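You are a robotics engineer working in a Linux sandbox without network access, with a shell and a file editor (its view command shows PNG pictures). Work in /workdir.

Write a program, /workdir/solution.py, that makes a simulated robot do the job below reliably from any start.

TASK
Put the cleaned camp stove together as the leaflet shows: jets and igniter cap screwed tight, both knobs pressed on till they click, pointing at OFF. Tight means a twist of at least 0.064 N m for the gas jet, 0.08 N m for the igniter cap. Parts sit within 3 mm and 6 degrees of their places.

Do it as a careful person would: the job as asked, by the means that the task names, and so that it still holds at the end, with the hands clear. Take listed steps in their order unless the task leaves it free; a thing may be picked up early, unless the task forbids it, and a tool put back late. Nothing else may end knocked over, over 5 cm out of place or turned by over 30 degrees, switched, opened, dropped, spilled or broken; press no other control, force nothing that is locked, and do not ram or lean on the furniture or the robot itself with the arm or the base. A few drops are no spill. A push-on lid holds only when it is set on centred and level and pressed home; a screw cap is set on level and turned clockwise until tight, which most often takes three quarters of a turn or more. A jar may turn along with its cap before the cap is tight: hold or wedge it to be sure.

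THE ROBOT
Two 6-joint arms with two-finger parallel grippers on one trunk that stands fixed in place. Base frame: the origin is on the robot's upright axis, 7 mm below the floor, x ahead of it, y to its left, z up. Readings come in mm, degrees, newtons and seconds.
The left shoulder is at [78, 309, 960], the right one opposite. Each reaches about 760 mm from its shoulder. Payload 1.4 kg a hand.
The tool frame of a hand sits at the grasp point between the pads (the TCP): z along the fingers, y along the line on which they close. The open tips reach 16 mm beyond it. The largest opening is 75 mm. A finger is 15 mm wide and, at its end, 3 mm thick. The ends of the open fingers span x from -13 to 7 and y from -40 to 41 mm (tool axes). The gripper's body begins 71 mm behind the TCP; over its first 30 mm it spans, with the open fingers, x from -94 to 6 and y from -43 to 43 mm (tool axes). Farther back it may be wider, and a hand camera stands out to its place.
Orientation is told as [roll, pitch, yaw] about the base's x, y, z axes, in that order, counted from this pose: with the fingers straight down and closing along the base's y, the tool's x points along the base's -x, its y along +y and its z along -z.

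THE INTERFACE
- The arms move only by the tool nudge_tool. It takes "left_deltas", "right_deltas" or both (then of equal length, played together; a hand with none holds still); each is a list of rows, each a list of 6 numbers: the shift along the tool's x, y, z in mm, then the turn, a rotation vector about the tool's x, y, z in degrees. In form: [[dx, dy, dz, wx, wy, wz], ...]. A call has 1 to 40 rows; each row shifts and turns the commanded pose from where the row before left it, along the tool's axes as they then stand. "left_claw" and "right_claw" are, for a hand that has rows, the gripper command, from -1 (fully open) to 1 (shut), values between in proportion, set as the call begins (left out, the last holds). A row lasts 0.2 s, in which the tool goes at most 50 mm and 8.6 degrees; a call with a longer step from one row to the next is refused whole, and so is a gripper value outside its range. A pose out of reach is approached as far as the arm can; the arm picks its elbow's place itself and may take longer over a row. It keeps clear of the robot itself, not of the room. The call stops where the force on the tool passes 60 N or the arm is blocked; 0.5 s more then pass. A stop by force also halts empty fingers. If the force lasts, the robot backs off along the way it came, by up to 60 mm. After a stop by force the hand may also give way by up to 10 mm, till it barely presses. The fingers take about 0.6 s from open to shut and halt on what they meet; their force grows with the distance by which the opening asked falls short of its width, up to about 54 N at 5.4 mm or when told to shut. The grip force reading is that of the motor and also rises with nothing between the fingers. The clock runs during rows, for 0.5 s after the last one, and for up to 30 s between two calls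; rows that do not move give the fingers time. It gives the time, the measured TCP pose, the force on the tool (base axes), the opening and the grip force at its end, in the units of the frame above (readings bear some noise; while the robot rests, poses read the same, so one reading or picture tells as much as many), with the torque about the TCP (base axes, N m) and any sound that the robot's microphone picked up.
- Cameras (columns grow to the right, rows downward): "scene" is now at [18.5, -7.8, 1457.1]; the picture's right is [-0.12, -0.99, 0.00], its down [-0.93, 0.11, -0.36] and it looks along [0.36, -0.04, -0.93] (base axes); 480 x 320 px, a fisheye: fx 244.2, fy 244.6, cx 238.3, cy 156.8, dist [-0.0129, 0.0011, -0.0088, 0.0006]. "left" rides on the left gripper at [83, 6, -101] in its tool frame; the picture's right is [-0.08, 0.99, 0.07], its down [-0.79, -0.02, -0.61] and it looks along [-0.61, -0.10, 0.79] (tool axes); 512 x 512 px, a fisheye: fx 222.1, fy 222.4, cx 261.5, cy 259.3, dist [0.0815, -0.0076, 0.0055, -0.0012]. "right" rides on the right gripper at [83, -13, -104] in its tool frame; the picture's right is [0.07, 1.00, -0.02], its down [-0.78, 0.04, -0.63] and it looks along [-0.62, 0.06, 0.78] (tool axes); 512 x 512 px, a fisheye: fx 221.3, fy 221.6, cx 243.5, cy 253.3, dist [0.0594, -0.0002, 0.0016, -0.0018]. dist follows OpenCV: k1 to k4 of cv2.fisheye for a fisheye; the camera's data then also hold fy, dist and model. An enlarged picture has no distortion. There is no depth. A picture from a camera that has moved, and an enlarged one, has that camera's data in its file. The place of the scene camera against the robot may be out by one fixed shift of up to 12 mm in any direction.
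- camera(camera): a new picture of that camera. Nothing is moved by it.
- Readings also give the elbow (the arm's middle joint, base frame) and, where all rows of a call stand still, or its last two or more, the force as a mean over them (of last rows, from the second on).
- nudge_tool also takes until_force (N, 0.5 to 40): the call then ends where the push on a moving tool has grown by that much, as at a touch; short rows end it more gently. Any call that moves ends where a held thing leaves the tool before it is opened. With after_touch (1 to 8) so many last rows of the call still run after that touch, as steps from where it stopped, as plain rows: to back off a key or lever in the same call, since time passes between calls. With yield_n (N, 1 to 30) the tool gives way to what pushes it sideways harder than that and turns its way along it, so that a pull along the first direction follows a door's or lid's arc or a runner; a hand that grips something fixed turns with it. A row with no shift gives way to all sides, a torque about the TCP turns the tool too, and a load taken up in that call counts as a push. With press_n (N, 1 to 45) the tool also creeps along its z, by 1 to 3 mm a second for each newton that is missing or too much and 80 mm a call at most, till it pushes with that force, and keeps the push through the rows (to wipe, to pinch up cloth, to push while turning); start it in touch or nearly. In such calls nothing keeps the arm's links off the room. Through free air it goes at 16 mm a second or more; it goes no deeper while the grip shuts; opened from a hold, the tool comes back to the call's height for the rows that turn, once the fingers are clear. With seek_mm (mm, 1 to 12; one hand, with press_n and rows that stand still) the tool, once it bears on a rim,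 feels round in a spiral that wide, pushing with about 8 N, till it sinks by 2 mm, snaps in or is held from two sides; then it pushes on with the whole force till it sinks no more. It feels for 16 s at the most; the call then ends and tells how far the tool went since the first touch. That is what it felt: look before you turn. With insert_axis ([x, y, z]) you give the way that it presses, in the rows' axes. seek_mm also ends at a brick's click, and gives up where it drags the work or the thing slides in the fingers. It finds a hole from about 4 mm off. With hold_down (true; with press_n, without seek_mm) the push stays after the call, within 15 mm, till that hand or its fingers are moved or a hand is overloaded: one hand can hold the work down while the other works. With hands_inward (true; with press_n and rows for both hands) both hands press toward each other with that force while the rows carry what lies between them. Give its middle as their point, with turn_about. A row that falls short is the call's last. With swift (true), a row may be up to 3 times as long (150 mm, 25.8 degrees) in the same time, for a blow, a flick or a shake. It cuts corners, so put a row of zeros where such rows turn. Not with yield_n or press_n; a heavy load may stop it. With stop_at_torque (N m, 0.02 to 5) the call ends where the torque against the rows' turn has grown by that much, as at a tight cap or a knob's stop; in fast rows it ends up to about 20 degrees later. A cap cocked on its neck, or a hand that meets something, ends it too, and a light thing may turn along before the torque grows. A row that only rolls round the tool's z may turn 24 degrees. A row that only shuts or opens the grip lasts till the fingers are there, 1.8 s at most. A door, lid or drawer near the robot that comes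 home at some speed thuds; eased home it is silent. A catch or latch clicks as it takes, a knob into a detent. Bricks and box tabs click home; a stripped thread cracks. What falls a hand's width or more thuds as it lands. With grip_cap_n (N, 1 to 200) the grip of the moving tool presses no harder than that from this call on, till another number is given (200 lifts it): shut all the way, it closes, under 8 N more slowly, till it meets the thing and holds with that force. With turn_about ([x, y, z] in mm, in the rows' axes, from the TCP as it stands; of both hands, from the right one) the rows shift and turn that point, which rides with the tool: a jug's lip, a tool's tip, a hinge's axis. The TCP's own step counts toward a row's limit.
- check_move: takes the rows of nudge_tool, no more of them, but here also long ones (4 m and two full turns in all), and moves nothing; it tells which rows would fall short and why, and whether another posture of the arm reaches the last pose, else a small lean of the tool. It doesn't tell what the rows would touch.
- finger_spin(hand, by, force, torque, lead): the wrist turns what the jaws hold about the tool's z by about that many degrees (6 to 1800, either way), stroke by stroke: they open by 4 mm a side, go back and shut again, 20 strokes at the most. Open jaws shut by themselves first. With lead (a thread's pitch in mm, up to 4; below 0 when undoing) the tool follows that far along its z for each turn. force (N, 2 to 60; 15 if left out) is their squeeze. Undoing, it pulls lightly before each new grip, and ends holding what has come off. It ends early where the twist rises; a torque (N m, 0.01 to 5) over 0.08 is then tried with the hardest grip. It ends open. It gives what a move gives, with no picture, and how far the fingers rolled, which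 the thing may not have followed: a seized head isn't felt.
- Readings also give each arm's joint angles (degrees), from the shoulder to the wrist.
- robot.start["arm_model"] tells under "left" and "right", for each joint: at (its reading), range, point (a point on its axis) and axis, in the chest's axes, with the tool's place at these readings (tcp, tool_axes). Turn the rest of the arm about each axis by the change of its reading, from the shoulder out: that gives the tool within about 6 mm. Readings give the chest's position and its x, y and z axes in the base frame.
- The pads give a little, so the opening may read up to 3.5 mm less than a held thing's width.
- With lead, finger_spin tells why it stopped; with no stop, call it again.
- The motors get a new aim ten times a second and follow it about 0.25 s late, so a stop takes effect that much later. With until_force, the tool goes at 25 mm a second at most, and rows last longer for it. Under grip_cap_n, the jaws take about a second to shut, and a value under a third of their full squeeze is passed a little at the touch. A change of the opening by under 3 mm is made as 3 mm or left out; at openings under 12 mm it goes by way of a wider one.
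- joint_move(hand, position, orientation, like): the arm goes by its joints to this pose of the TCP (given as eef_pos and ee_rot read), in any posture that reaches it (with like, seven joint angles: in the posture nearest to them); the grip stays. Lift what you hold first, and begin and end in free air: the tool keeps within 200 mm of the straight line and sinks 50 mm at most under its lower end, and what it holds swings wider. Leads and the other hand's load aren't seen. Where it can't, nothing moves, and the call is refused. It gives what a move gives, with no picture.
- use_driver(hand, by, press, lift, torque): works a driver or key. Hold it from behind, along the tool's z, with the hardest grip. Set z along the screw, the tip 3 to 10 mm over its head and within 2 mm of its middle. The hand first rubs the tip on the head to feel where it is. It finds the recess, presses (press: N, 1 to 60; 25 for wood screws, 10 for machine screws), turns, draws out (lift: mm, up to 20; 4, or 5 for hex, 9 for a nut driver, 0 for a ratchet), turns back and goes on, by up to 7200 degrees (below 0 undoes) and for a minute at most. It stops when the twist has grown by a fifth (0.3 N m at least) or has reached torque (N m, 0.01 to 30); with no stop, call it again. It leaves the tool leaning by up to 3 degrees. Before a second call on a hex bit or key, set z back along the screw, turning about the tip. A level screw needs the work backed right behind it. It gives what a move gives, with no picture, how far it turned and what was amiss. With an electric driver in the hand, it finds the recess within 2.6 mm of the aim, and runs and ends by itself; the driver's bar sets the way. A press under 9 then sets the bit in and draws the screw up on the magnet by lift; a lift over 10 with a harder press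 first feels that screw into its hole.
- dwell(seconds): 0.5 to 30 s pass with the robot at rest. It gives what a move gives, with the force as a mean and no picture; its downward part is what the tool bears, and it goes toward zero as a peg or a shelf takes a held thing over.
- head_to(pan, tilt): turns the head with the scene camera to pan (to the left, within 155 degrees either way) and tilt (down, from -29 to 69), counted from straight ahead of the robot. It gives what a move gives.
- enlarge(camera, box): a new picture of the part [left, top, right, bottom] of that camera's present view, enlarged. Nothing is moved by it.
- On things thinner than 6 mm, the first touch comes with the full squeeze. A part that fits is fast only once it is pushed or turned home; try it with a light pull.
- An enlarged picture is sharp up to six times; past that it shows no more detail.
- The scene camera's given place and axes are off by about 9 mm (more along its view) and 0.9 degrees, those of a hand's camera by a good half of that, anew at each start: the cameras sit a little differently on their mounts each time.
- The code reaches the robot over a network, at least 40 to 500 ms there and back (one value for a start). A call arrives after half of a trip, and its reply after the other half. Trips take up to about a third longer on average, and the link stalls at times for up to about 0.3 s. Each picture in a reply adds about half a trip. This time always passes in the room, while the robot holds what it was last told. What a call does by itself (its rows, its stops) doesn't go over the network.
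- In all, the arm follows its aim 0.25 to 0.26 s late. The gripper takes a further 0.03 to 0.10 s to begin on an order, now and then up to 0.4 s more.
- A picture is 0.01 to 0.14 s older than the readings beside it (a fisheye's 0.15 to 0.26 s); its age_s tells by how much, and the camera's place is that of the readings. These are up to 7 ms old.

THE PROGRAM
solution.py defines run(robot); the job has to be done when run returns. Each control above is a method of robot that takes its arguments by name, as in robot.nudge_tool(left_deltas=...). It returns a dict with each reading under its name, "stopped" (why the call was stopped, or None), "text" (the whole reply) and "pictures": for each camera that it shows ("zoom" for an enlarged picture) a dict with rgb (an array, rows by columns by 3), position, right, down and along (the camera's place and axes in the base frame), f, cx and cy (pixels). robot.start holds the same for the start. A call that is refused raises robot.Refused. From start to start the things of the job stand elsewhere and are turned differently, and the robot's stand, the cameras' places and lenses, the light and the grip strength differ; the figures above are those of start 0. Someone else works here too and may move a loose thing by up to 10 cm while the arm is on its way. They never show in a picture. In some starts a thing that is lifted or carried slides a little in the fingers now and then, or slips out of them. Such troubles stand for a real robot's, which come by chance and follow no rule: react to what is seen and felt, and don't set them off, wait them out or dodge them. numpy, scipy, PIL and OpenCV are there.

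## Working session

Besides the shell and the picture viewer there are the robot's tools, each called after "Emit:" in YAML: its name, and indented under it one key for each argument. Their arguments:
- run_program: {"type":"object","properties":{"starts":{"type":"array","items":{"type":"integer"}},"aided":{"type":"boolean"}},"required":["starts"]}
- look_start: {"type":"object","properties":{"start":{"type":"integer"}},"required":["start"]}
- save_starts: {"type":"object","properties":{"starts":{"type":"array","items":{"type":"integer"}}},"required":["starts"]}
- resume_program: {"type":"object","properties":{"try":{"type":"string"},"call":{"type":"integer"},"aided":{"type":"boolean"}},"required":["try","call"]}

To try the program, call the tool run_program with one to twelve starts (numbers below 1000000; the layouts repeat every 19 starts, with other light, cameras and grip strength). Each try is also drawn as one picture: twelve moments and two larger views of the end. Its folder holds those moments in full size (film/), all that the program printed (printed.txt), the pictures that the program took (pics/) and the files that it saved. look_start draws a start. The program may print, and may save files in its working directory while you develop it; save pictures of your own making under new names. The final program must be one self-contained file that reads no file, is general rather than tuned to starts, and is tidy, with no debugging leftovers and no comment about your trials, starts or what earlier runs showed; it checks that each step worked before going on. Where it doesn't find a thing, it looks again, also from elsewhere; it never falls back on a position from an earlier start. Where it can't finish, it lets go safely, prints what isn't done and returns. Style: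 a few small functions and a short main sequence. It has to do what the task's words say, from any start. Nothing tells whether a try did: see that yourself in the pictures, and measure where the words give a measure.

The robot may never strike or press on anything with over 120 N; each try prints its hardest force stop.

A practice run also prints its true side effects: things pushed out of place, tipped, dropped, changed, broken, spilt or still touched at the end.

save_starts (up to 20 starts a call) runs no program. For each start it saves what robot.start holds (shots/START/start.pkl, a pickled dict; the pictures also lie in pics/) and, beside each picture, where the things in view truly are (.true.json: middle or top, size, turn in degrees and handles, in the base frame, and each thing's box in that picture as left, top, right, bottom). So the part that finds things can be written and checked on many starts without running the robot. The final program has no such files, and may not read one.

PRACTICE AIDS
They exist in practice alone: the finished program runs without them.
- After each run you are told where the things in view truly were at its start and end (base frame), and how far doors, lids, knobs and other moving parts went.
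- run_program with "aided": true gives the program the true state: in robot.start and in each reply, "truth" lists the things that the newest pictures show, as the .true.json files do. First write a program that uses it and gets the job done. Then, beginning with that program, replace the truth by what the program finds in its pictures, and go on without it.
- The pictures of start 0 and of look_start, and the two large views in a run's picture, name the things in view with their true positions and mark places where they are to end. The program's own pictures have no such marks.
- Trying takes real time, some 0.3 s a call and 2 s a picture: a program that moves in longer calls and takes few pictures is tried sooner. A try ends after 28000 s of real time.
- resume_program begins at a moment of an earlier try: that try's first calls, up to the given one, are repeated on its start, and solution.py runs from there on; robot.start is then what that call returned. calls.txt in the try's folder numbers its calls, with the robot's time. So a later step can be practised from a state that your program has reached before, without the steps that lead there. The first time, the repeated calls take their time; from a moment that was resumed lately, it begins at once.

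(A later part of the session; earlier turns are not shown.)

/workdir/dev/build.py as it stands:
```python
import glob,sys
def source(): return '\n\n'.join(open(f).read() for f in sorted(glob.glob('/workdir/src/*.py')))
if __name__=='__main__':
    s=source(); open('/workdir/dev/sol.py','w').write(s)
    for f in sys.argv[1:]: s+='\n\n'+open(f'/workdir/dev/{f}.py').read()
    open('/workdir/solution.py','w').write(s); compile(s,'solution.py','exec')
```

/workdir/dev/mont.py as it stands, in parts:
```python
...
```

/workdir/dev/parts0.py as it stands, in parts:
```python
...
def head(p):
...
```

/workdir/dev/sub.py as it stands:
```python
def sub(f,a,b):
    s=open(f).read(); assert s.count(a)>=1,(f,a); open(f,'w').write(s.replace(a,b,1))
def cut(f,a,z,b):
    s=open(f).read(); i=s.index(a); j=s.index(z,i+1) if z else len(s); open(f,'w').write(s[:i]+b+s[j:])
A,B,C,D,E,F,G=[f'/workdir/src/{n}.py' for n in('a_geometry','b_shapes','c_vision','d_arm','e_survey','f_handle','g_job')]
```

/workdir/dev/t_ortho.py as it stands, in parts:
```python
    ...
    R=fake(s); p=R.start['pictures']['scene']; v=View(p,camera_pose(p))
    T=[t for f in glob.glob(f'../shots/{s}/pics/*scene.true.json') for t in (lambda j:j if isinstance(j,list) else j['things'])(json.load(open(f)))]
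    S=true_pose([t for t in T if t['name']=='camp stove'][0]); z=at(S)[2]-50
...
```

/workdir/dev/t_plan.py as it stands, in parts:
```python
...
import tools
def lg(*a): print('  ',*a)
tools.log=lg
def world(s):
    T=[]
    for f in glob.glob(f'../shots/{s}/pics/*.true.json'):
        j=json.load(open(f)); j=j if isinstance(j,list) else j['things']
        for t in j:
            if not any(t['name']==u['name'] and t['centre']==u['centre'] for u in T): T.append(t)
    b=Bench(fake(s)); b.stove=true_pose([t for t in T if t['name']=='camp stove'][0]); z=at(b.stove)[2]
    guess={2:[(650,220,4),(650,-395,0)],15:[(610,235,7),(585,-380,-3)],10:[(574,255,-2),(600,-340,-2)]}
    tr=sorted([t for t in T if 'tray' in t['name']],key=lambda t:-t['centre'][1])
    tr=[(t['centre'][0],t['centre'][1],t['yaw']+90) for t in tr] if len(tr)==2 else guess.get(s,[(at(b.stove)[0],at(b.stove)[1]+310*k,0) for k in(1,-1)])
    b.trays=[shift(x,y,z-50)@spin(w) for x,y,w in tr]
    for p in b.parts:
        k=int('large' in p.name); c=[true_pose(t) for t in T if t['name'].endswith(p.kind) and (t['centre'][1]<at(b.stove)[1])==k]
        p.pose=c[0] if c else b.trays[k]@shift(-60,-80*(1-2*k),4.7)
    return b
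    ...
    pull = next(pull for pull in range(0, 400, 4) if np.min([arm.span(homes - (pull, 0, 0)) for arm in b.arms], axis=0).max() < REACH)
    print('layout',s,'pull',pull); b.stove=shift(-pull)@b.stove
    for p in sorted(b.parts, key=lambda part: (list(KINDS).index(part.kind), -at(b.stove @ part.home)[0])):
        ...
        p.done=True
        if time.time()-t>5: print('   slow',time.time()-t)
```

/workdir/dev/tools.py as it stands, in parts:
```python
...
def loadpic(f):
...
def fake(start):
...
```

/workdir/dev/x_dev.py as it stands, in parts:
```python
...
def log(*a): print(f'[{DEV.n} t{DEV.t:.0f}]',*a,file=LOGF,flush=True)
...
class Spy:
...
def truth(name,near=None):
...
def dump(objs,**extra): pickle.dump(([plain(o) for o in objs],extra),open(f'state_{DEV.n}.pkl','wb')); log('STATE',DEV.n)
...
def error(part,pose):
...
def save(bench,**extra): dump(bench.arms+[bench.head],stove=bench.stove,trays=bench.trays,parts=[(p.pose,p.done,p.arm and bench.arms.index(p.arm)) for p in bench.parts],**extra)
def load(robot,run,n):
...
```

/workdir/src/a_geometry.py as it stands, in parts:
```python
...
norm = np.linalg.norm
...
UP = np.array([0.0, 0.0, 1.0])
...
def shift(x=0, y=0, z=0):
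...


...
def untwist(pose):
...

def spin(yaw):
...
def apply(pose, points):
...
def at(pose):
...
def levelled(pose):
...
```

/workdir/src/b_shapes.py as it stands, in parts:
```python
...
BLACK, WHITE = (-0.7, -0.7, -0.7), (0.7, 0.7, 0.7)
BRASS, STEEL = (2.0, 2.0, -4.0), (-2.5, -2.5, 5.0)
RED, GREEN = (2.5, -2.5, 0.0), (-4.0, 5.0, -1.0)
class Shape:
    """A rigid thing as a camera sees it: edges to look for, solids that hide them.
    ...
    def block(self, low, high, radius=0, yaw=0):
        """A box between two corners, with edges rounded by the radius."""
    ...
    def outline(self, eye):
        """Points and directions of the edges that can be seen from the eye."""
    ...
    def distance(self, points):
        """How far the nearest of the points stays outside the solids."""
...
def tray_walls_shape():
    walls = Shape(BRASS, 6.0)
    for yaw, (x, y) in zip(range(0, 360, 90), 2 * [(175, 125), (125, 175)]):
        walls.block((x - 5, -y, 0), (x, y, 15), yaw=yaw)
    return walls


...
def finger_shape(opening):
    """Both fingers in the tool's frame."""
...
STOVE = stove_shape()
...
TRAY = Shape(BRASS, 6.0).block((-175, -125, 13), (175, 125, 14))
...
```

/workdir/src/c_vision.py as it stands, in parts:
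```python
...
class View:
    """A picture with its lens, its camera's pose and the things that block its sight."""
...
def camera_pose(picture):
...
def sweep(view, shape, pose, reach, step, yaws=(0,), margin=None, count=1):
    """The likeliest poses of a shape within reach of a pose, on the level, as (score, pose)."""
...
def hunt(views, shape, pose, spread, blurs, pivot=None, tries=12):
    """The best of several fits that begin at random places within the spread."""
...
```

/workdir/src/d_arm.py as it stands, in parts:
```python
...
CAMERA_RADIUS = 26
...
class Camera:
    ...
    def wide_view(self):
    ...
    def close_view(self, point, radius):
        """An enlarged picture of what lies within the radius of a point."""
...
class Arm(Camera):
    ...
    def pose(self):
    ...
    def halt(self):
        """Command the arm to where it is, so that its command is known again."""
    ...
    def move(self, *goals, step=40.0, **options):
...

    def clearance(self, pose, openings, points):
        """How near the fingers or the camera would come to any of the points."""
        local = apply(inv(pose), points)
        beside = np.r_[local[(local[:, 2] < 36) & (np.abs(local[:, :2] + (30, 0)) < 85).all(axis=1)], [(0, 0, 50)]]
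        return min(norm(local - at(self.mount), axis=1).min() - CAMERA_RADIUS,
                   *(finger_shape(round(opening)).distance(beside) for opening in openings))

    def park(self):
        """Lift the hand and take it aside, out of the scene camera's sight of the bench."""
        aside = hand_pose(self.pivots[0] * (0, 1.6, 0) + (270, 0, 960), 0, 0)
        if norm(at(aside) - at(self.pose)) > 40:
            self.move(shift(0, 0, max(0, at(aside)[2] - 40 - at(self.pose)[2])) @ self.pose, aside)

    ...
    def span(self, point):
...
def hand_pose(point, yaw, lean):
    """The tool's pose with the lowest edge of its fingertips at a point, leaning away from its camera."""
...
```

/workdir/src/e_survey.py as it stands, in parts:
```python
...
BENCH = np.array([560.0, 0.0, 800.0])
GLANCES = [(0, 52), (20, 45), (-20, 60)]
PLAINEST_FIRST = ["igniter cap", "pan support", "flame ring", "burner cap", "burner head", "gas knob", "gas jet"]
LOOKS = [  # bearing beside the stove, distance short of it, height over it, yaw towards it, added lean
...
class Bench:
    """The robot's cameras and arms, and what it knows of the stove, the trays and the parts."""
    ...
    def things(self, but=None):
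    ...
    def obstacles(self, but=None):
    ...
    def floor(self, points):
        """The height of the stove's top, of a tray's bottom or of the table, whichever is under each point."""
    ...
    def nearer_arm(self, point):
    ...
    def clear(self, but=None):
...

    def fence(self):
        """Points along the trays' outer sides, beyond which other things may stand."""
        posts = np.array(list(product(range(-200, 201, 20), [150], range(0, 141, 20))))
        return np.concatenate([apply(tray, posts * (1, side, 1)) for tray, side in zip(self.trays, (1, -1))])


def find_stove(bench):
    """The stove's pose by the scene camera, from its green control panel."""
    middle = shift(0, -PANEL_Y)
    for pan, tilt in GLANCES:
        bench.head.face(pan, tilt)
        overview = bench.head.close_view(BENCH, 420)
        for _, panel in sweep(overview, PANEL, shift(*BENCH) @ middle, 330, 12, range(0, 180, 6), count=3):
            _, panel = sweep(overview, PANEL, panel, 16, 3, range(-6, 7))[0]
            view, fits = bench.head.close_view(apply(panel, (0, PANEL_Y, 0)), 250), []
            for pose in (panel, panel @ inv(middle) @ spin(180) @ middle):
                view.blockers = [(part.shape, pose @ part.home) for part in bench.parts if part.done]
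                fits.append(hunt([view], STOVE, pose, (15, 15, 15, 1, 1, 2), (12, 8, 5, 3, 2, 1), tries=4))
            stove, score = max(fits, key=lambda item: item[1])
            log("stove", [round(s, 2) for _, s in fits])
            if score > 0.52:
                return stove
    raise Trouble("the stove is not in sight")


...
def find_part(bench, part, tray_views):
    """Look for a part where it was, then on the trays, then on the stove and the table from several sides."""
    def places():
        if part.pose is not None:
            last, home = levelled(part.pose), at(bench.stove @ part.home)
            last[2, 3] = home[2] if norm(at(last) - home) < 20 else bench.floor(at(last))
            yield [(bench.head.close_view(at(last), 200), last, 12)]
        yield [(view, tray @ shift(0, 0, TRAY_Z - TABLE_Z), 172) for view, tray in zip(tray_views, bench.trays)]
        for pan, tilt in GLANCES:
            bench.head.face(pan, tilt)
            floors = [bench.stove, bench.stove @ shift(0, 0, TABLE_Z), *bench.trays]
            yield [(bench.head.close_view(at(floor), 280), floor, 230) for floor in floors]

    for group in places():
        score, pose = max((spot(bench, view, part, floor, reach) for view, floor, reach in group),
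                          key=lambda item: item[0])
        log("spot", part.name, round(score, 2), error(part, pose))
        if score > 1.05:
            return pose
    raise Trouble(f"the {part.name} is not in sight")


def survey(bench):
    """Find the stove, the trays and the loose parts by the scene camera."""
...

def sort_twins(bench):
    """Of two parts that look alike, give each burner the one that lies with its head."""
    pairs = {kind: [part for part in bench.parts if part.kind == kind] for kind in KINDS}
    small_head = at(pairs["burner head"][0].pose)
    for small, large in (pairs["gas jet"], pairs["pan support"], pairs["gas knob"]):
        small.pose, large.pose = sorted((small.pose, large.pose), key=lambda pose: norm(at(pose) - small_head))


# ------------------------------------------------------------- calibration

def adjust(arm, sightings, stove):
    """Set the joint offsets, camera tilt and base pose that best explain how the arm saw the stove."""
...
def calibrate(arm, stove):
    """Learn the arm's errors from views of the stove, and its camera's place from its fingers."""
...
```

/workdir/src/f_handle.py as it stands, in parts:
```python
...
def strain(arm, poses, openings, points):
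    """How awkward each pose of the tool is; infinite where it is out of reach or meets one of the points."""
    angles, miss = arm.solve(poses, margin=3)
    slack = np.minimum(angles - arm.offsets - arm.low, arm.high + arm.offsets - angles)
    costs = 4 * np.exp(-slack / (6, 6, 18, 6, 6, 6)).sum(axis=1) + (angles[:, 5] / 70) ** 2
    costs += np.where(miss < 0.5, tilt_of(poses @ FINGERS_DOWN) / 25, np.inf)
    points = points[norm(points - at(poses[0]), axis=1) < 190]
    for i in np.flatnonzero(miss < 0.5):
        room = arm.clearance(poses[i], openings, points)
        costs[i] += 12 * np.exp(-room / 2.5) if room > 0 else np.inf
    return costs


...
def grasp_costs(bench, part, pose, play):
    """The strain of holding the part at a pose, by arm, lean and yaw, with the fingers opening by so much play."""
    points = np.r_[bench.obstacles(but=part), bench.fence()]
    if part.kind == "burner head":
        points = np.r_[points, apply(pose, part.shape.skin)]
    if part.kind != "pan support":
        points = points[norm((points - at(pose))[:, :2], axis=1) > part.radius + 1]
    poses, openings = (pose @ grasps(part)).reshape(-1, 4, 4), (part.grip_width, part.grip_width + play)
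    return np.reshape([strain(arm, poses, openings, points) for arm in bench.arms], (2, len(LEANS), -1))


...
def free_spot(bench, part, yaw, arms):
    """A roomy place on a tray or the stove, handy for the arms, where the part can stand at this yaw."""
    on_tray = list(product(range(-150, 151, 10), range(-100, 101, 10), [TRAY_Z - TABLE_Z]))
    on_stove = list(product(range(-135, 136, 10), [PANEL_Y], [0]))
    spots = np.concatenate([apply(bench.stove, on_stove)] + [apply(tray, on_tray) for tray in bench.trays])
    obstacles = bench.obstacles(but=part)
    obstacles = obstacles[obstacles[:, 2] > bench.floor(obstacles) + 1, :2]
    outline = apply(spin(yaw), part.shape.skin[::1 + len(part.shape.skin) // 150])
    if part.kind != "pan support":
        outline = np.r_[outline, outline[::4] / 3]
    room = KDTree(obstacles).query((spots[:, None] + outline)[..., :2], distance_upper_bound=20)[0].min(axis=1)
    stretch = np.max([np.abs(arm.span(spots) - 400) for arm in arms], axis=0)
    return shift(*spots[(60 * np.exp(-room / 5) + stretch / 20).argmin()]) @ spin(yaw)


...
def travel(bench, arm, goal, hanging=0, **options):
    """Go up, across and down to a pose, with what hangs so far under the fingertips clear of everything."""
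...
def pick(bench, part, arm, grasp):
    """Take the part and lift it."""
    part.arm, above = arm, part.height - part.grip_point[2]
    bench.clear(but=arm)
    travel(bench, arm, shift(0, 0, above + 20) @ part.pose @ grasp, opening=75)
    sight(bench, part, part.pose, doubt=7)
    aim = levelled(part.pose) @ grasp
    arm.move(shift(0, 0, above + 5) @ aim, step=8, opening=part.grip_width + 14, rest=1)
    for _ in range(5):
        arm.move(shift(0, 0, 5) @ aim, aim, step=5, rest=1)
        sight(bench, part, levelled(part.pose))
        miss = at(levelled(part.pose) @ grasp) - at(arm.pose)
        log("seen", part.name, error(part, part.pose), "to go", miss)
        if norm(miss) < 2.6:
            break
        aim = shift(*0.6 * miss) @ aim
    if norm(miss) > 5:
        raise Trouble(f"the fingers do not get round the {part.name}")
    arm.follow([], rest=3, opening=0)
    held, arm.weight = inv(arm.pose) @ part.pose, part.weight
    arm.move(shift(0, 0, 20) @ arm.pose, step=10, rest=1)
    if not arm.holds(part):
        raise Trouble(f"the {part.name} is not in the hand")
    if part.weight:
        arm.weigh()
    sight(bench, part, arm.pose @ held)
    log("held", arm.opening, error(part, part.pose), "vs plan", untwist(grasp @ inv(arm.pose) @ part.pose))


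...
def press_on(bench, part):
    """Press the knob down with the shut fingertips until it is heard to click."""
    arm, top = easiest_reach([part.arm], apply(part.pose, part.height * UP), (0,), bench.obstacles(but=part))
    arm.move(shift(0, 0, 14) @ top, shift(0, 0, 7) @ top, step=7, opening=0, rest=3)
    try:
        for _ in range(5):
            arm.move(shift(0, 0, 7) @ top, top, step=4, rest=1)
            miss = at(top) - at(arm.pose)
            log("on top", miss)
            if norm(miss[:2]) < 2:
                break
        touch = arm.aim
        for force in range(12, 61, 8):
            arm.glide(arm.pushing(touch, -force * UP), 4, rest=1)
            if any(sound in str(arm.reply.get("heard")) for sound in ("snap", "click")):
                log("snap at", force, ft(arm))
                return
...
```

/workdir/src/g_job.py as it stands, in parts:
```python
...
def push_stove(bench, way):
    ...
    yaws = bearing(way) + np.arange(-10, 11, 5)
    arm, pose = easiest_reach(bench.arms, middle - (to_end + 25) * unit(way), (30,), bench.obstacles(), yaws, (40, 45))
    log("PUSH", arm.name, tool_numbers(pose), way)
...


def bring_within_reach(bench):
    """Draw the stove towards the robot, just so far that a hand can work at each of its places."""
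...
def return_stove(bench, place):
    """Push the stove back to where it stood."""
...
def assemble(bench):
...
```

View /tmp/m.png

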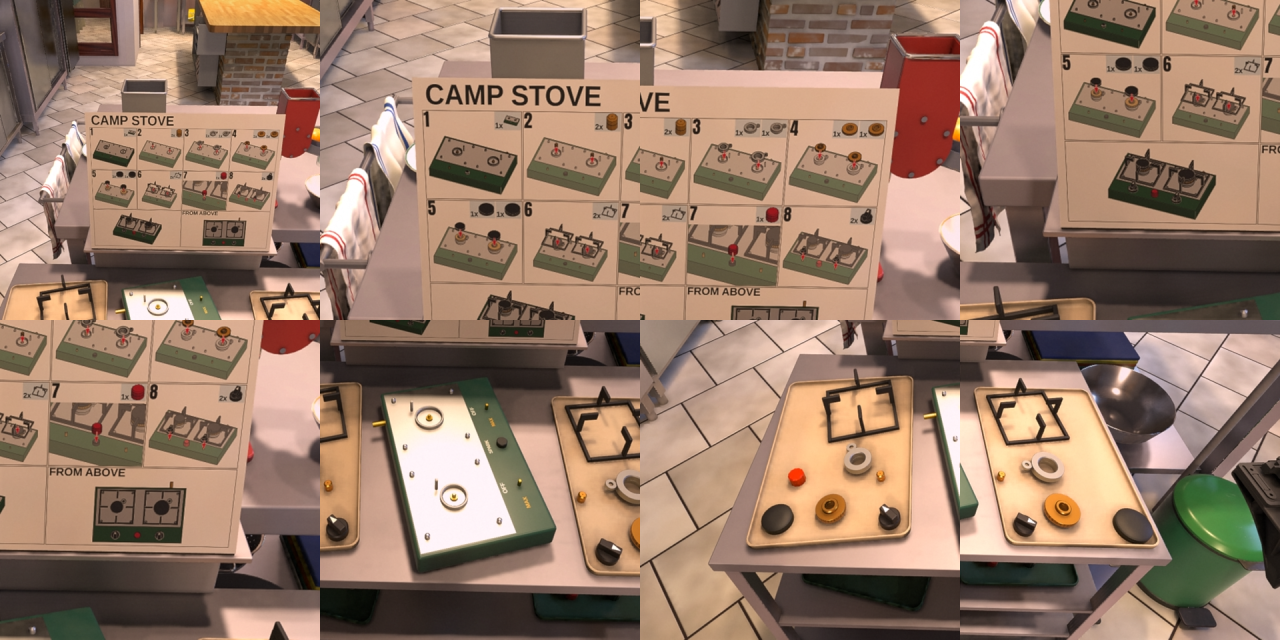

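```bash
cd /workdir && cat > /tmp/e.py <<'EOF'
from sub import *
sub(B,'walls.block((x - 5, -y, 0), (x, y, 15), yaw=yaw)','walls.block((x - 3, -y, 0), (x, y, 14.5), yaw=yaw)')
sub(B,'walls = Shape(BRASS, 6.0)','walls = Shape(BRASS, 4.0)')
cut(E,'def sort_twins','# ----','''def sort_twins(bench):
    """Of two equal parts, give each the place that is handier for the arm on its side."""
    def stretch(parts, poses):
        return max(bench.nearer_arm(at(pose)).span(at(bench.stove @ part.home)) for part, pose in zip(parts, poses))

    for kind in ("gas jet", "pan support", "gas knob"):
        a, b = (part for part in bench.parts if part.kind == kind)
        a.pose, b.pose = min([(a.pose, b.pose), (b.pose, a.pose)], key=lambda poses: stretch((a, b), poses))


''')
sub(F,'''        room = arm.clearance(poses[i], openings, points)
        costs[i] += 12 * np.exp(-room / 2.5) if room > 0 else np.inf
''','''        needed, wanted = (arm.clearance(poses[i], opening, points) for opening in openings)
        costs[i] += 12 * np.exp(-needed / 2.5) + 6.5 * np.exp(-max(wanted, 0) / 2.5) if needed > -2 else np.inf
''')
sub(F,'''    """How awkward each pose of the tool is; infinite where it is out of reach or meets one of the points."""''','''    """How awkward each pose of the tool is, with the opening that it needs and the one that it wants.

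    The strain is infinite where the pose is out of reach or the hand meets one of the points.
    """''')
sub(F,'(part.grip_width, part.grip_width + play)','(part.grip_width + 4, part.grip_width + play)')
sub(F,'part.height * UP), (0,),','part.height * UP), (0, 0),')
sub(G,'(30,), bench','(30, 30), bench')
cut(D,'    def clearance','    def park','''    def clearance(self, pose, opening, points):
        """How near the fingers or the camera would come to any of the points."""
        local = (points - at(pose)) @ pose[:3, :3]
        beside = np.r_[local[(local[:, 2] < 36) & (np.abs(local[:, :2] + (30, 0)) < 85).all(axis=1)], [(0, 0, 50)]]
        return min(norm(local - at(self.mount), axis=1).min() - CAMERA_RADIUS,
                   finger_shape(round(opening)).distance(beside))

''')
sub(F,'''    spots = np.concatenate([apply(bench.stove, on_stove)] + [apply(tray, on_tray) for tray in bench.trays])
''','''    spots = np.concatenate([apply(tray, on_tray) for tray in bench.trays])
''')
sub(F,'''        outline = np.r_[outline, outline[::4] / 3]
''','''        spots, outline = np.r_[spots, apply(bench.stove, on_stove)], np.r_[outline, outline[::4] / 3]
''')
sub(F,'''    aim = levelled(part.pose) @ grasp
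    arm.move(shift(0, 0, above + 5) @ aim, step=8, opening=part.grip_width + 14, rest=1)
    for _ in range(5):
        arm.move(shift(0, 0, 5) @ aim, aim, step=5, rest=1)
''','''    aim, miss, obstacles = levelled(part.pose) @ grasp, np.zeros(3), bench.obstacles(but=part)
    play = max(range(6, 15, 2), key=lambda play: min(play / 2, arm.clearance(aim, part.grip_width + play, obstacles) + 2))
    arm.move(shift(0, 0, above + 5) @ aim, step=8, opening=part.grip_width + play, rest=1)
    for _ in range(6):
        arm.move(shift(0, 0, 5 + 1.6 * max(0, -miss[2])) @ aim, aim, step=5, rest=1)
''')
X='/workdir/dev/t_plan.py'
cut(X,'    guess=','    for p in b.parts','''    p=fake(s).start['pictures']['scene']; v=View(p,camera_pose(p))
    S,sc=hunt([v],STOVE,b.stove,(15,15,15,.5,.5,1),(20,12,8,5,3),tries=6); v.pose=shift(*(at(b.stove)-at(S)))@v.pose; b.trays=[]
    for side in (1,-1):
        tr=[t for t in T if 'tray' in t['name'] and (t['centre'][1]-at(b.stove)[1])*side>0]
        if tr: b.trays.append(shift(*tr[0]['centre'][:2],z-50)@spin(tr[0]['yaw']+90)); continue
        tray = shift(BENCH[0], apply(b.stove, (0, -20, 0))[1] + 310 * side, z-50)
        _, tray = sweep(v, TRAY, tray, 90, 10, range(-12, 13, 4))[0]
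        b.trays.append(sweep(v, TRAY, tray, 12, 2, np.arange(-4, 4.1, 0.5), margin=5)[0][1])
''')
sub(X,"b.stove=shift(-pull)@b.stove","b.stove=shift(-pull*(pull>8))@b.stove; sort_twins(b)")
sub(X,"def lg(*a): print('  ',*a)","def lg(*a):\n    if a[4]>7.5 or a[6]!='HOME': print('  ',*a[1:])")
sub(X,"time.time()-t>5","time.time()-t>15")
EOF
PYTHONPATH=dev python3 /tmp/e.py && cd dev && (python3 t_plan.py 0 2 4 10 15 9 1 3 5 > /tmp/p1 & python3 t_plan.py 6 7 8 11 12 13 14 16 17 18 > /tmp/p2; wait); cat /tmp/p1 /tmp/p2 | sed 's/  */ /g; s/\. / /g; s/ -\?0 -/ -/g; s/burner //; s/gas //'
```

```text
layout 0 pull 40
 large cap right 17.2 17.2 [ 413 -453 783 -40 -45.] HOME [601 -16 858 -40 23.]
 igniter cap left inf 7.7 [526 294 785 -35 7.] STOPOVER [ 415 -162 830 -35 -30.]
 large knob right inf 9.5 [ 419 -276 782 0 -33.] STOPOVER [ 449 -396 782 0 0 60.]
layout 2 pull 96
 small head left inf 10.9 [586 236 770 0 0 95.] STOPOVER [399 -21 815 0 -90.]
 large head right 5.5 5.3 [ 552 -353 771 -10 31.] STOPOVER [ 536 -304 771 -10 -60.]
 small flame ring left inf 7.2 [513 200 774 -5 -2.] STOPOVER [389 -23 819 -5 -40.]
 small cap left inf 9.6 [503 296 769 -5 0.] STOPOVER [389 -23 814 -5 -60.]
layout 4 pull 0
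 small jet right 7.8 7.8 [ 457 -153 779 -30 8.] HOME [453 104 829 -30 61.]
 large head right inf 7.5 [ 498 -229 779 -20 34.] STOPOVER [ 473 -178 779 -20 -40.]
 large flame ring right inf 6.1 [ 421 -315 781 0 0 3.] STOPOVER [405 2 826 0 0 90.]
 large cap right 11.5 7.4 [ 385 -239 777 -10 22.] STOPOVER [404 0 822 -10 80.]
 large knob left 23.0 12.1 [369 282 776 0 -1.] STOPOVER [405 2 821 0 -0.]
 large knob right 9.2 9.2 [399 7 822 -40 -40.] HOME [617 0 822 -40 51.]
layout 10 pull 84
 igniter cap left inf 7.3 [511 321 783 -25 -2.] STOPOVER [ 403 -146 828 -25 -40.]
 large knob right inf 7.3 [ 470 -237 780 0 -73.] STOPOVER [ 465 -308 780 0 0 20.]
 small knob left 7.3 6.6 [453 175 780 0 -1.] STOPOVER [441 179 780 0 -80.]
layout 15 pull 56
 small jet right 8.1 8.1 [ 505 -289 771 -40 5.] HOME [635 -95 820 -40 43.]
 small head left inf 9.4 [548 227 771 -5 80.] STOPOVER [428 6 816 -5 -90.]
 small flame ring left inf 12.5 [458 305 774 -40 56.] STOPOVER [413 10 819 -40 -50.]
 small knob left inf 10.7 [491 128 769 -15 69.] STOPOVER [473 303 769 -15 -70.]
layout 9 pull 0
 small jet left 8.1 8.1 [507 269 779 -40 17.] HOME [611 35 828 -40 -1.]
 small head left inf 10.9 [491 324 778 0 0 49.] STOPOVER [414 145 823 0 -90.]
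 small head right 7.8 7.8 [415 138 824 -40 100.] HOME [613 31 824 -40 39.]
 large knob left 8.6 8.6 [ 407 -115 777 -25 -64.] HOME [452 143 822 -25 9.]
layout 1 pull 0
layout 3 pull 0
 small head left inf 7.2 [553 262 775 0 0 105.] STOPOVER [495 242 775 0 -30.]
layout 5 pull 0
 small knob left 6.5 4.5 [399 147 772 0 0 62.] STOPOVER [444 185 772 0 -50.]
 large knob right 6.2 4.4 [ 391 -287 772 0 -51.] STOPOVER [ 448 -402 772 0 -10.]
layout 6 pull 0
 small head left inf 8.1 [547 208 778 -10 -20.] STOPOVER [531 147 778 -10 50.]
layout 7 pull 0
 large head right 56.4 8.3 [ 550 -204 771 -15 -7.] STOPOVER [ 528 -124 771 -15 70.]
 large knob right 7.3 4.7 [ 435 -114 768 0 0 21.] STOPOVER [ 452 -225 768 0 -30.]
layout 8 pull 0
 large head right 15.7 8.1 [ 615 -286 776 -25 -1.] STOPOVER [ 592 -240 776 -25 70.]
 small head left 12.0 6.1 [480 300 775 0 0 14.] STOPOVER [ 456 316 775 0 -100.]
 small knob left 5.1 3.4 [391 216 773 0 0 5.] STOPOVER [455 236 773 0 -60.]
layout 11 pull 0
 small head left 8.3 5.5 [520 296 770 0 -13.] STOPOVER [479 347 770 0 0 80.]
layout 12 pull 0
 small head left 5.8 5.5 [466 405 787 0 0 57.] STOPOVER [480 346 787 0 0 80.]
 large knob right 9.7 6.2 [ 465 -112 785 0 -80.] STOPOVER [ 461 -258 785 0 0 50.]
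layout 13 pull 0
 large head right 8.7 7.5 [ 554 -199 783 -10 5.] STOPOVER [430 -46 828 -10 60.]
 small head left 7.2 5.6 [523 364 782 0 -33.] STOPOVER [490 392 782 0 0 80.]
layout 14 pull 0
 small head left 6.8 6.3 [499 205 780 0 -44.] STOPOVER [ 476 152 780 0 -110.]
layout 16 pull 0
 large head right 43.3 7.3 [ 532 -293 784 0 -59.] STOPOVER [ 522 -247 784 0 0 110.]
layout 17 pull 0
 large jet right 10.7 10.7 [ 524 -167 781 -40 90.] HOME [588 -59 830 -40 47.]
 large head right 32.9 7.0 [ 523 -271 780 0 -38.] STOPOVER [ 493 -222 780 0 0 100.]
 small knob left 5.3 4.1 [465 270 778 0 0 40.] STOPOVER [468 269 778 0 -70.]
layout 18 pull 0
 small head left inf 6.7 [495 246 773 0 -17.] STOPOVER [492 270 773 0 -80.]
 large knob right 6.3 4.5 [ 445 -271 771 0 -83.] STOPOVER [ 454 -371 771 0 -60.]
 small knob left 13.9 5.0 [409 170 771 0 -9.] STOPOVER [454 229 771 0 0 90.]
```

```bash
cd /workdir && cat >> src/g_job.py <<'EOF'


def run(robot):
    bench = Bench(robot)
    try:
        for arm in bench.arms:
            arm.halt()
        survey(bench)
        place = at(bench.stove)
        for arm in bench.arms:
            calibrate(arm, bench.stove)
        bring_within_reach(bench)
        sort_twins(bench)
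        assemble(bench)
        return_stove(bench, place)
    except (Trouble, robot.Refused) as trouble:
        undone = ", ".join(part.name for part in bench.parts if not part.done)
        print(f"Stopped because {trouble}. Not put on: {undone or 'nothing'}.")
        with suppress(Trouble, robot.Refused):
            bench.clear()
EOF
cat > dev/x_a.py <<'EOF'
_run=run
def run(robot):
    pickle.dump(robot.start,open('start.pkl','wb')); _run(Spy(robot))
EOF
cat > dev/x_b.py <<'EOF'
def run(robot):
    pickle.dump(robot.start,open('start.pkl','wb'))
    robot=Spy(robot); b=Bench(robot)
    for a in b.arms: a.halt()
    survey(b); place=at(b.stove)
    for a in b.arms: calibrate(a,b.stove)
    save(b)
    bring_within_reach(b); log('stove at',untwist(b.stove),untwist(truth('camp stove')))
    a=b.arms[1]; z=at(b.stove)[2]
    near=apply(b.stove,[(165,-30,-45),(-165,-30,-45)]); near=near[near[:,0].argmin()]
    b.head.close_view(near,200)
    travel(b,a,hand_pose(near+(-60,-30,20),20,45),opening=75); a.wide_view()
    return_stove(b,place); log('stove at',untwist(b.stove),untwist(truth('camp stove')))
EOF
python3 dev/build.py x_dev x_b
```

```text
(no output)
```

Emit:
run_program:
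  starts: [2,10]
  aided: true

```text
start 2: the program crashed; ended at 34 s after 30 calls; force stops 0; side effects: none; picture: runs/025_start2/film.png
truly, at the start (base frame, mm): camp stove middle [641.0, -65.0, 781.0], turned -162.0 degrees; small burner head middle [584.0, 240.0, 759.0], turned 65.0 degrees; small flame ring middle [514.0, 200.0, 759.0], turned -112.0 degrees; small burner cap middle [504.0, 296.0, 756.0], turned -90.0 degrees; pan support middle [717.0, 229.0, 775.0], turned 98.0 degrees; large burner head middle [558.0, -351.0, 759.0], turned -29.0 degrees; large flame ring middle [479.0, -447.0, 759.0], turned 29.0 degrees; large burner cap middle [480.0, -373.0, 756.0], turned -5.0 degrees; pan support middle [696.0, -362.0, 775.0], turned -85.0 degrees; gas jet middle [595.0, 141.0, 756.0], turned -27.0 degrees; gas knob middle [518.0, 134.0, 762.0], turned -89.0 degrees; gas jet middle [542.0, -277.0, 756.0], turned -20.0 degrees; gas knob middle [479.0, -265.0, 762.0], turned -165.0 degrees; igniter cap middle [552.0, 295.0, 758.0], turned -57.0 degrees
truly, at the end (base frame, mm): camp stove middle [641.0, -65.0, 781.0], turned -162.0 degrees; small burner head middle [584.0, 240.0, 759.0], turned 65.0 degrees; small flame ring middle [514.0, 200.0, 759.0], turned -112.0 degrees; small burner cap middle [504.0, 296.0, 756.0], turned -90.0 degrees; pan support middle [717.0, 229.0, 775.0], turned 98.0 degrees; large burner head middle [558.0, -351.0, 759.0], turned -29.0 degrees; large flame ring middle [479.0, -447.0, 759.0], turned 29.0 degrees; large burner cap middle [480.0, -373.0, 756.0], turned -5.0 degrees; pan support middle [696.0, -362.0, 775.0], turned -85.0 degrees; gas jet middle [595.0, 141.0, 756.0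], turned -27.0 degrees; gas knob middle [518.0, 134.0, 762.0], turned -89.0 degrees; gas jet middle [542.0, -277.0, 756.0], turned -20.0 degrees; gas knob middle [479.0, -265.0, 762.0], turned -165.0 degrees; igniter cap middle [552.0, 295.0, 758.0], turned -57.0 degrees; beige parts tray middle [609.0, -364.0, 750.0], turned -88.0 degrees
Traceback (most recent call last):
  File "solution.py", line 1524, in run
    survey(b); place=at(b.stove)
    ~~~~~~^^^
  File "solution.py", line 907, in survey
    part.pose = find_part(bench, part, tray_views)
                ~~~~~~~~~^^^^^^^^^^^^^^^^^^^^^^^^^
  File "solution.py", line 890, in find_part
    raise Trouble(f"the {part.name} is not in sight")
<run_path>.Trouble: the large burner head is not in sight

start 10: the program crashed; ended at 24 s after 35 calls; force stops 0; side effects: none; picture: runs/025_start10/film.png
truly, at the start (base frame, mm): camp stove middle [624.0, -59.0, 793.0], turned 1.0 degrees; small burner head middle [514.0, 254.0, 771.0], turned -8.0 degrees; small flame ring middle [432.0, 335.0, 771.0], turned 110.0 degrees; small burner cap middle [451.0, 270.0, 768.0], turned 175.0 degrees; pan support middle [650.0, 238.0, 787.0], turned -117.0 degrees; large burner head middle [572.0, -327.0, 771.0], turned -2.0 degrees; large flame ring middle [485.0, -314.0, 771.0], turned 71.0 degrees; large burner cap middle [496.0, -394.0, 768.0], turned -122.0 degrees; pan support middle [685.0, -337.0, 787.0], turned -12.0 degrees; gas jet middle [535.0, 189.0, 768.0], turned 22.0 degrees; gas knob middle [453.0, 175.0, 774.0], turned 49.0 degrees; gas knob middle [470.0, -237.0, 774.0], turned -153.0 degrees; igniter cap middle [515.0, 321.0, 770.0], turned 138.0 degrees; beige parts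 tray middle [574.0, 255.0, 762.0], turned -92.0 degrees
truly, at the end (base frame, mm): camp stove middle [624.0, -59.0, 793.0], turned 1.0 degrees; small burner head middle [514.0, 254.0, 771.0], turned -8.0 degrees; small flame ring middle [432.0, 335.0, 771.0], turned 110.0 degrees; small burner cap middle [451.0, 270.0, 768.0], turned 175.0 degrees; pan support middle [650.0, 238.0, 787.0], turned -117.0 degrees; large burner head middle [572.0, -327.0, 771.0], turned -2.0 degrees; large flame ring middle [485.0, -314.0, 771.0], turned 71.0 degrees; large burner cap middle [496.0, -394.0, 768.0], turned -122.0 degrees; pan support middle [685.0, -337.0, 787.0], turned -12.0 degrees; gas jet middle [535.0, 189.0, 768.0], turned 22.0 degrees; gas knob middle [453.0, 175.0, 774.0], turned 49.0 degrees; gas jet middle [555.0, -253.0, 768.0], turned 80.0 degrees; gas knob middle [470.0, -237.0, 774.0], turned -153.0 degrees; igniter cap middle [515.0, 321.0, 770.0], turned 138.0 degrees; beige parts tray middle [600.0, -332.0, 762.0], turned -91.0 degrees; beige parts tray middle [574.0, 255.0, 762.0], turned -92.0 degrees
Traceback (most recent call last):
  File "solution.py", line 1524, in run
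    survey(b); place=at(b.stove)
    ~~~~~~^^^
  File "solution.py", line 907, in survey
    part.pose = find_part(bench, part, tray_views)
                ~~~~~~~~~^^^^^^^^^^^^^^^^^^^^^^^^^
  File "solution.py", line 890, in find_part
    raise Trouble(f"the {part.name} is not in sight")
<run_path>.Trouble: the small burner head is not in sight
```

```bash
cd /workdir; for r in 025_start2 025_start10; do dev/L $r | grep -v spot | cut -c1-170; done
```

```text
[8 t6] stove [np.float64(0.21), np.float64(0.67)]
    survey(b); place=at(b.stove)
    ~~~~~~^^^
  File "solution.py", line 907, in survey
    part.pose = find_part(bench, part, tray_views)
                ~~~~~~~~~^^^^^^^^^^^^^^^^^^^^^^^^^
  File "solution.py", line 890, in find_part
    raise Trouble(f"the {part.name} is not in sight")
<run_path>.Trouble: the large burner head is not in sight
[7 t4] stove [np.float64(0.67), np.float64(0.28)]
    survey(b); place=at(b.stove)
    ~~~~~~^^^
  File "solution.py", line 907, in survey
    part.pose = find_part(bench, part, tray_views)
                ~~~~~~~~~^^^^^^^^^^^^^^^^^^^^^^^^^
  File "solution.py", line 890, in find_part
    raise Trouble(f"the {part.name} is not in sight")
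<run_path>.Trouble: the small burner head is not in sight
```

```bash
cd /workdir && for r in 025_start2 025_start10; do grep -E 'spot|find_' runs/$r/log.txt | cut -c1-170; done; grep -h 'spot.*head' runs/02[34]*/log.txt; ls runs/025_start2/pics | grep png | head -12 | tr '\n' ' '; ls runs/025_start10/pics | grep png | head -12 | tr '\n' ' '
```

```text
[8 t6]   fit#1 find_stove 0.21 [-23.72  -0.68  30.9    3.02   0.93  -1.81]
[8 t6]   fit#2 find_stove 0.67 [-12.35   0.76  10.15   0.2   -1.74   1.19]
[9 t6]   fit#3 find_tray 0.73 [ 3.92  0.15 -0.01 -0.05  0.03 -0.  ]
[10 t6]   fit#4 find_tray 0.77 [ 3.53 -2.76 -0.    0.02  0.03 -0.31]
[12 t6] spot igniter cap 1.59 [-1.4  0.8 -0.3  0.   0. ]
[12 t6] spot small pan support 1.6 [-1.2 -0.3 -0.3  0.5  0. ]
[12 t6] spot large pan support 1.59 [ 2.2 -1.1 -0.3 -0.1  0. ]
[12 t6] spot large flame ring 1.64 [ 1.7 -3.  -0.3  0.   0. ]
[12 t6] spot small flame ring 1.6 [-1.3 -0.2 -0.3  0.   0. ]
[12 t6] spot large burner cap 1.72 [ 1.8 -2.6 -0.3  0.   0. ]
[12 t6] spot small burner cap 1.65 [-2.2  0.7 -0.3  0.   0. ]
[12 t6] spot large burner head 1.03 [ 2.9 -1.7 -0.3  0.3  0. ]
[18 t20] spot large burner head 1.02 [ 6.3 -3.9 -5.   0.6  0. ]
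[24 t26] spot large burner head 1.01 [ 4.7  7.7 -5.   1.6  0. ]
[30 t31] spot large burner head 1.05 [  3.7 -13.2  -5.    0.6   0. ]
[7 t4]   fit#1 find_stove 0.67 [-1.97  2.66 13.07  0.55  0.26  0.14]
[7 t4]   fit#2 find_stove 0.28 [ 22.74  -2.85 -10.06  -1.91  -1.6    0.65]
[8 t4]   fit#3 find_tray 0.79 [ 4.98 -3.43 -0.   -0.    0.01  0.12]
[9 t4]   fit#4 find_tray 0.61 [-0.87 -1.03 -0.    0.03  0.   -0.7 ]
[11 t4] spot igniter cap 1.62 [ 2.6  2.4 -0.3  0.   0. ]
[11 t4] spot small pan support 1.67 [-0.9  0.5 -0.3 -0.   0. ]
[11 t4] spot large pan support 1.66 [ 2.2  0.8 -0.3 -0.3  0. ]
[11 t4] spot large flame ring 1.67 [-0.8  0.3 -0.3  0.   0. ]
[11 t4] spot small flame ring 1.65 [ 3.   2.1 -0.3  0.   0. ]
[11 t4] spot large burner cap 1.73 [-0.9 -0.  -0.3  0.   0. ]
[11 t4] spot small burner cap 1.69 [ 2.3  1.9 -0.3  0.   0. ]
[11 t4] spot large burner head 1.05 [-0.4  0.3 -0.3 -0.4  0. ]
[17 t14] spot large burner head 1.06 [ 3.3 -2.1 -5.  -1.1  0. ]
[17 t14] spot small burner head 1.01 [ 2.2  0.9 -0.3  1.   0. ]
[23 t18] spot small burner head 1.03 [ 5.3  2.7 -5.   0.6  0. ]
[29 t21] spot small burner head 1.02 [-0.1  0.9 -5.  -0.   0. ]
[35 t24] spot small burner head 1.01 [11.4  2.9 -5.   0.1  0. ]
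[11 t5] spot large burner head 1.31 [ 1.3 -0.6 -0.5  0.   0. ]
[11 t5] spot small burner head 1.42 [ 1.6  0.6 -0.4  0.4  0. ]
[12 t5] spot large burner head 1.33 [ 1.6 -1.1 -0.5 -0.4  0. ]
[12 t5] spot small burner head 1.3 [ 0.6  0.4 -0.4  0.8  0. ]
[12 t7] spot large burner head 1.27 [ 1.3 -0.7 -0.3 -0.5  0. ]
[12 t7] spot small burner head 1.32 [ 1.2  0.4 -0.3  0.9  0. ]
[11 t4] spot large burner head 1.35 [ 1.1 -2.2 -0.3  0.7  0. ]
[11 t4] spot small burner head 1.4 [-0.2 -1.4 -0.3  0.7  0. ]
000_left.png 000_right.png 000_scene.png 007_scene.png 008_zoom.png 009_zoom.png 010_zoom.png 011_zoom.png 012_zoom.png 013_zoom.png 016_scene.png 017_zoom.png 000_left.png 000_right.png 000_scene.png 005_scene.png 006_zoom.png 007_zoom.png 008_zoom.png 009_zoom.png 010_zoom.png 011_zoom.png 014_scene.png 015_zoom.png 
```

```bash
cd /workdir && python3 dev/mont.py /tmp/m.png 3 420 runs/025_start2/pics/013_zoom.png runs/025_start10/pics/010_zoom.png runs/024_start3/pics/011_zoom.png
```

```text
(no output)
```

View /tmp/m.png

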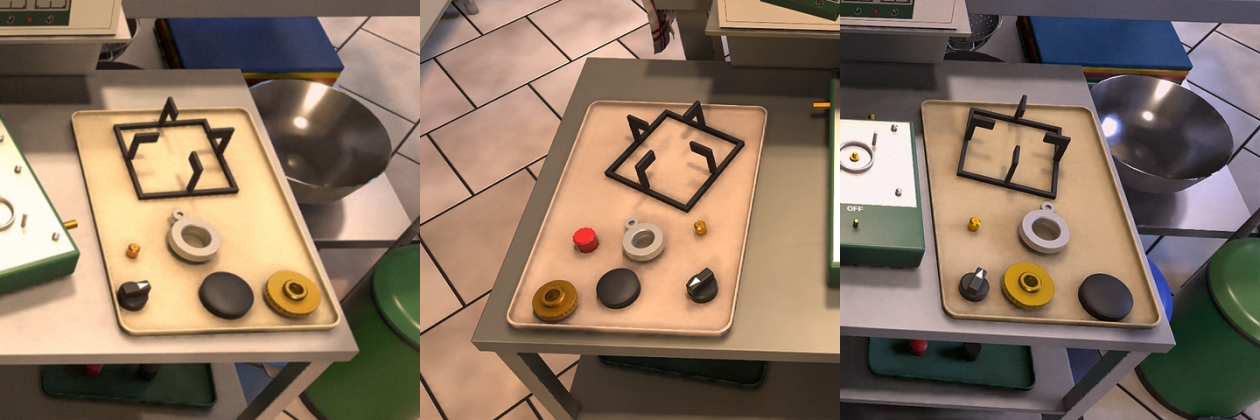

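```bash
cd /workdir/dev && cat > t_col.py <<'EOF'
from tools import *
out={}
for s in range(19):
    for f in glob.glob(f'../shots/{s}/pics/*scene.true.json'):
        j=json.load(open(f)); j=j if isinstance(j,list) else j['things']; p=loadpic(f.replace('.true.json','.png')); v=View(p,camera_pose(p)); im=np.log(np.float32(p['rgb'])+12)
        for t in j:
            k=[k for k in('head','ring','jet') if k in t['name']]
            if not k: continue
            l,u,r,d=t['box']
            if l<4 or u<4 or r>475: continue
            w=(r-l)//4; ins=np.median(im[u+w:d-w+1,l+w:r-w+1].reshape(-1,3),axis=0)
            o=np.r_[im[u-2,l:r],im[d+2,l:r],im[u:d,l-2],im[u:d,r+2]]; o=np.median(o,axis=0)
            if o[0]>4.8: out.setdefault(k[0],[]).append(np.r_[s,ins-o])
for k,v in out.items():
    v=np.array(v); print(k,len(v))
    if k=='head': print(v[::2].T)
    for tint in ([(-2.5,-2.5,5),(-6,0,5),(-5,-1,4),(-4,-2,4),(-6,-2,6)] if k=='head' else [BRASS,(1.5,1.5,-4)]): print(tint,np.percentile(v[:,1:]@tint,[0,10,50,100]))
EOF
python3 t_col.py
```

```text
Traceback (most recent call last):
  File "/workdir/dev/t_col.py", line 9, in <module>
    l,u,r,d=t['box']
            ~^^^^^^^
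KeyError: 'box'
```

```bash
cd /workdir/dev && sed -i "s/if not k: continue/if not k or 'box' not in t: continue/" t_col.py && python3 t_col.py
```

```text
head 34
[[ 0.    1.    2.    3.    5.    6.    7.    9.   10.   11.   12.   13.   14.   15.   16.   17.   18.  ]
 [-0.23 -0.23 -0.29 -0.2  -0.11 -0.23 -0.31 -0.19 -0.23 -0.02 -0.25 -0.3  -0.14 -0.31 -0.19 -0.15 -0.33]
 [-0.16 -0.18 -0.23 -0.12 -0.02 -0.17 -0.24 -0.08 -0.13  0.03 -0.13 -0.19  0.01 -0.22 -0.08 -0.04 -0.23]
 [-0.07 -0.03 -0.09  0.13  0.21 -0.03 -0.08  0.23 -0.04  0.21  0.12  0.07  0.13 -0.1   0.1   0.09 -0.03]]
(-2.5, -2.5, 5) [0.18 0.61 0.97 1.8 ]
(-6, 0, 5) [0.25 0.93 1.37 2.26]
(-5, -1, 4) [0.54 0.88 1.37 1.97]
(-4, -2, 4) [0.51 0.86 1.28 1.85]
(-6, -2, 6) [0.63 1.15 1.7  2.64]
ring 37
(2.0, 2.0, -4.0) [1.91 2.31 3.   5.04]
(1.5, 1.5, -4) [2.03 2.55 3.31 5.29]
```

```bash
cd /workdir && cat > /tmp/e.py <<'EOF'
from sub import *
sub(B,'(-2.5, -2.5, 5.0)','(-7.0, -2.0, 7.0)')
sub(E,'"burner head", "gas knob", "gas jet"]','"gas knob", "burner head", "gas jet"]')
cut(E,'\n    def fence','\n\ndef find_stove','')
sub(F,'np.r_[bench.obstacles(but=part), bench.fence()]','bench.obstacles(but=part)')
sub(E,'''        if part.pose is not None:
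            last, home = levelled(part.pose), at(bench.stove @ part.home)
            last[2, 3] = home[2] if norm(at(last) - home) < 20 else bench.floor(at(last))
            yield [(bench.head.close_view(at(last), 200), last, 12)]
''','')
sub(E,'''    for group in places():
''','''    if part.pose is not None:
        last, home = levelled(part.pose), at(bench.stove @ part.home)
        last[2, 3] = home[2] if norm(at(last) - home) < 20 else bench.floor(at(last))
        view = bench.head.close_view(at(last), 150)
        view.blockers = bench.things(but=part)
        pose, score = hunt([view], part.shape, last, (3, 3, 0.1, 0.1, 0.1, 5), (3, 2, 1.2, 0.8), tries=5)
        log("again", part.name, round(score, 2), error(part, pose))
        if score > 0.55:
            return levelled(pose)
    for group in places():
''')
sub(E,'score > 1.05','score > 1.0')
EOF
PYTHONPATH=dev python3 /tmp/e.py && python3 dev/build.py x_dev x_b
```

```text
(no output)
```

Emit:
run_program:
  starts: [2,10]
  aided: true

```text
start 2: the program crashed; ended at 33 s after 30 calls; force stops 0; side effects: none; picture: runs/026_start2/film.png
truly, at the start (base frame, mm): camp stove middle [641.0, -65.0, 781.0], turned -162.0 degrees; small burner head middle [584.0, 240.0, 759.0], turned 65.0 degrees; small flame ring middle [514.0, 200.0, 759.0], turned -112.0 degrees; small burner cap middle [504.0, 296.0, 756.0], turned -90.0 degrees; pan support middle [717.0, 229.0, 775.0], turned 98.0 degrees; large burner head middle [558.0, -351.0, 759.0], turned -29.0 degrees; large flame ring middle [479.0, -447.0, 759.0], turned 29.0 degrees; large burner cap middle [480.0, -373.0, 756.0], turned -5.0 degrees; pan support middle [696.0, -362.0, 775.0], turned -85.0 degrees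; gas jet middle [595.0, 141.0, 756.0], turned -27.0 degrees; gas knob middle [518.0, 134.0, 762.0], turned -89.0 degrees; gas jet middle [542.0, -277.0, 756.0], turned -20.0 degrees; gas knob middle [479.0, -265.0, 762.0], turned -165.0 degrees; igniter cap middle [552.0, 295.0, 758.0], turned -57.0 degrees
truly, at the end (base frame, mm): camp stove middle [641.0, -65.0, 781.0], turned -162.0 degrees; small burner head middle [584.0, 240.0, 759.0], turned 65.0 degrees; small flame ring middle [514.0, 200.0, 759.0], turned -112.0 degrees; small burner cap middle [504.0, 296.0, 756.0], turned -90.0 degrees; pan support middle [717.0, 229.0, 775.0], turned 98.0 degrees; large burner head middle [558.0, -351.0, 759.0], turned -29.0 degrees; large flame ring middle [479.0, -447.0, 759.0], turned 29.0 degrees; large burner cap middle [480.0, -373.0, 756.0], turned -5.0 degrees; pan support middle [696.0, -362.0, 775.0], turned -85.0 degrees; gas jet middle [595.0, 141.0, 756.0], turned -27.0 degrees; gas knob middle [518.0, 134.0, 762.0], turned -89.0 degrees; gas jet middle [542.0, -277.0, 756.0], turned -20.0 degrees; gas knob middle [479.0, -265.0, 762.0], turned -165.0 degrees; igniter cap middle [552.0, 295.0, 758.0], turned -57.0 degrees; beige parts tray middle [609.0, -364.0, 750.0], turned -88.0 degrees
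Traceback (most recent call last):
  File "solution.py", line 1524, in run
    survey(b); place=at(b.stove)
    ~~~~~~^^^
  File "solution.py", line 907, in survey
    part.pose = find_part(bench, part, tray_views)
                ~~~~~~~~~^^^^^^^^^^^^^^^^^^^^^^^^^
  File "solution.py", line 890, in find_part
    raise Trouble(f"the {part.name} is not in sight")
<run_path>.Trouble: the large burner head is not in sight

start 10: the program crashed; ended at 20 s after 29 calls; force stops 0; side effects: none; picture: runs/026_start10/film.png
truly, at the start (base frame, mm): camp stove middle [624.0, -59.0, 793.0], turned 1.0 degrees; small burner head middle [514.0, 254.0, 771.0], turned -8.0 degrees; small flame ring middle [432.0, 335.0, 771.0], turned 110.0 degrees; small burner cap middle [451.0, 270.0, 768.0], turned 175.0 degrees; pan support middle [650.0, 238.0, 787.0], turned -117.0 degrees; large burner head middle [572.0, -327.0, 771.0], turned -2.0 degrees; large flame ring middle [485.0, -314.0, 771.0], turned 71.0 degrees; large burner cap middle [496.0, -394.0, 768.0], turned -122.0 degrees; pan support middle [685.0, -337.0, 787.0], turned -12.0 degrees; gas jet middle [535.0, 189.0, 768.0], turned 22.0 degrees; gas knob middle [453.0, 175.0, 774.0], turned 49.0 degrees; gas knob middle [470.0, -237.0, 774.0], turned -153.0 degrees; igniter cap middle [515.0, 321.0, 770.0], turned 138.0 degrees; beige parts tray middle [574.0, 255.0, 762.0], turned -92.0 degrees
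truly, at the end (base frame, mm): camp stove middle [624.0, -59.0, 793.0], turned 1.0 degrees; small burner head middle [514.0, 254.0, 771.0], turned -8.0 degrees; small flame ring middle [432.0, 335.0, 771.0], turned 110.0 degrees; small burner cap middle [451.0, 270.0, 768.0], turned 175.0 degrees; pan support middle [650.0, 238.0, 787.0], turned -117.0 degrees; large burner head middle [572.0, -327.0, 771.0], turned -2.0 degrees; large flame ring middle [485.0, -314.0, 771.0], turned 71.0 degrees; large burner cap middle [496.0, -394.0, 768.0], turned -122.0 degrees; pan support middle [685.0, -337.0, 787.0], turned -12.0 degrees; gas jet middle [535.0, 189.0, 768.0], turned 22.0 degrees; gas knob middle [453.0, 175.0, 774.0], turned 49.0 degrees; gas jet middle [555.0, -253.0, 768.0], turned 80.0 degrees; gas knob middle [470.0, -237.0, 774.0], turned -153.0 degrees; igniter cap middle [515.0, 321.0, 770.0], turned 138.0 degrees; beige parts tray middle [600.0, -332.0, 762.0], turned -91.0 degrees; beige parts tray middle [574.0, 255.0, 762.0], turned -92.0 degrees
Traceback (most recent call last):
  File "solution.py", line 1524, in run
    survey(b); place=at(b.stove)
    ~~~~~~^^^
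  File "solution.py", line 907, in survey
    part.pose = find_part(bench, part, tray_views)
                ~~~~~~~~~^^^^^^^^^^^^^^^^^^^^^^^^^
  File "solution.py", line 890, in find_part
    raise Trouble(f"the {part.name} is not in sight")
<run_path>.Trouble: the large burner head is not in sight
```

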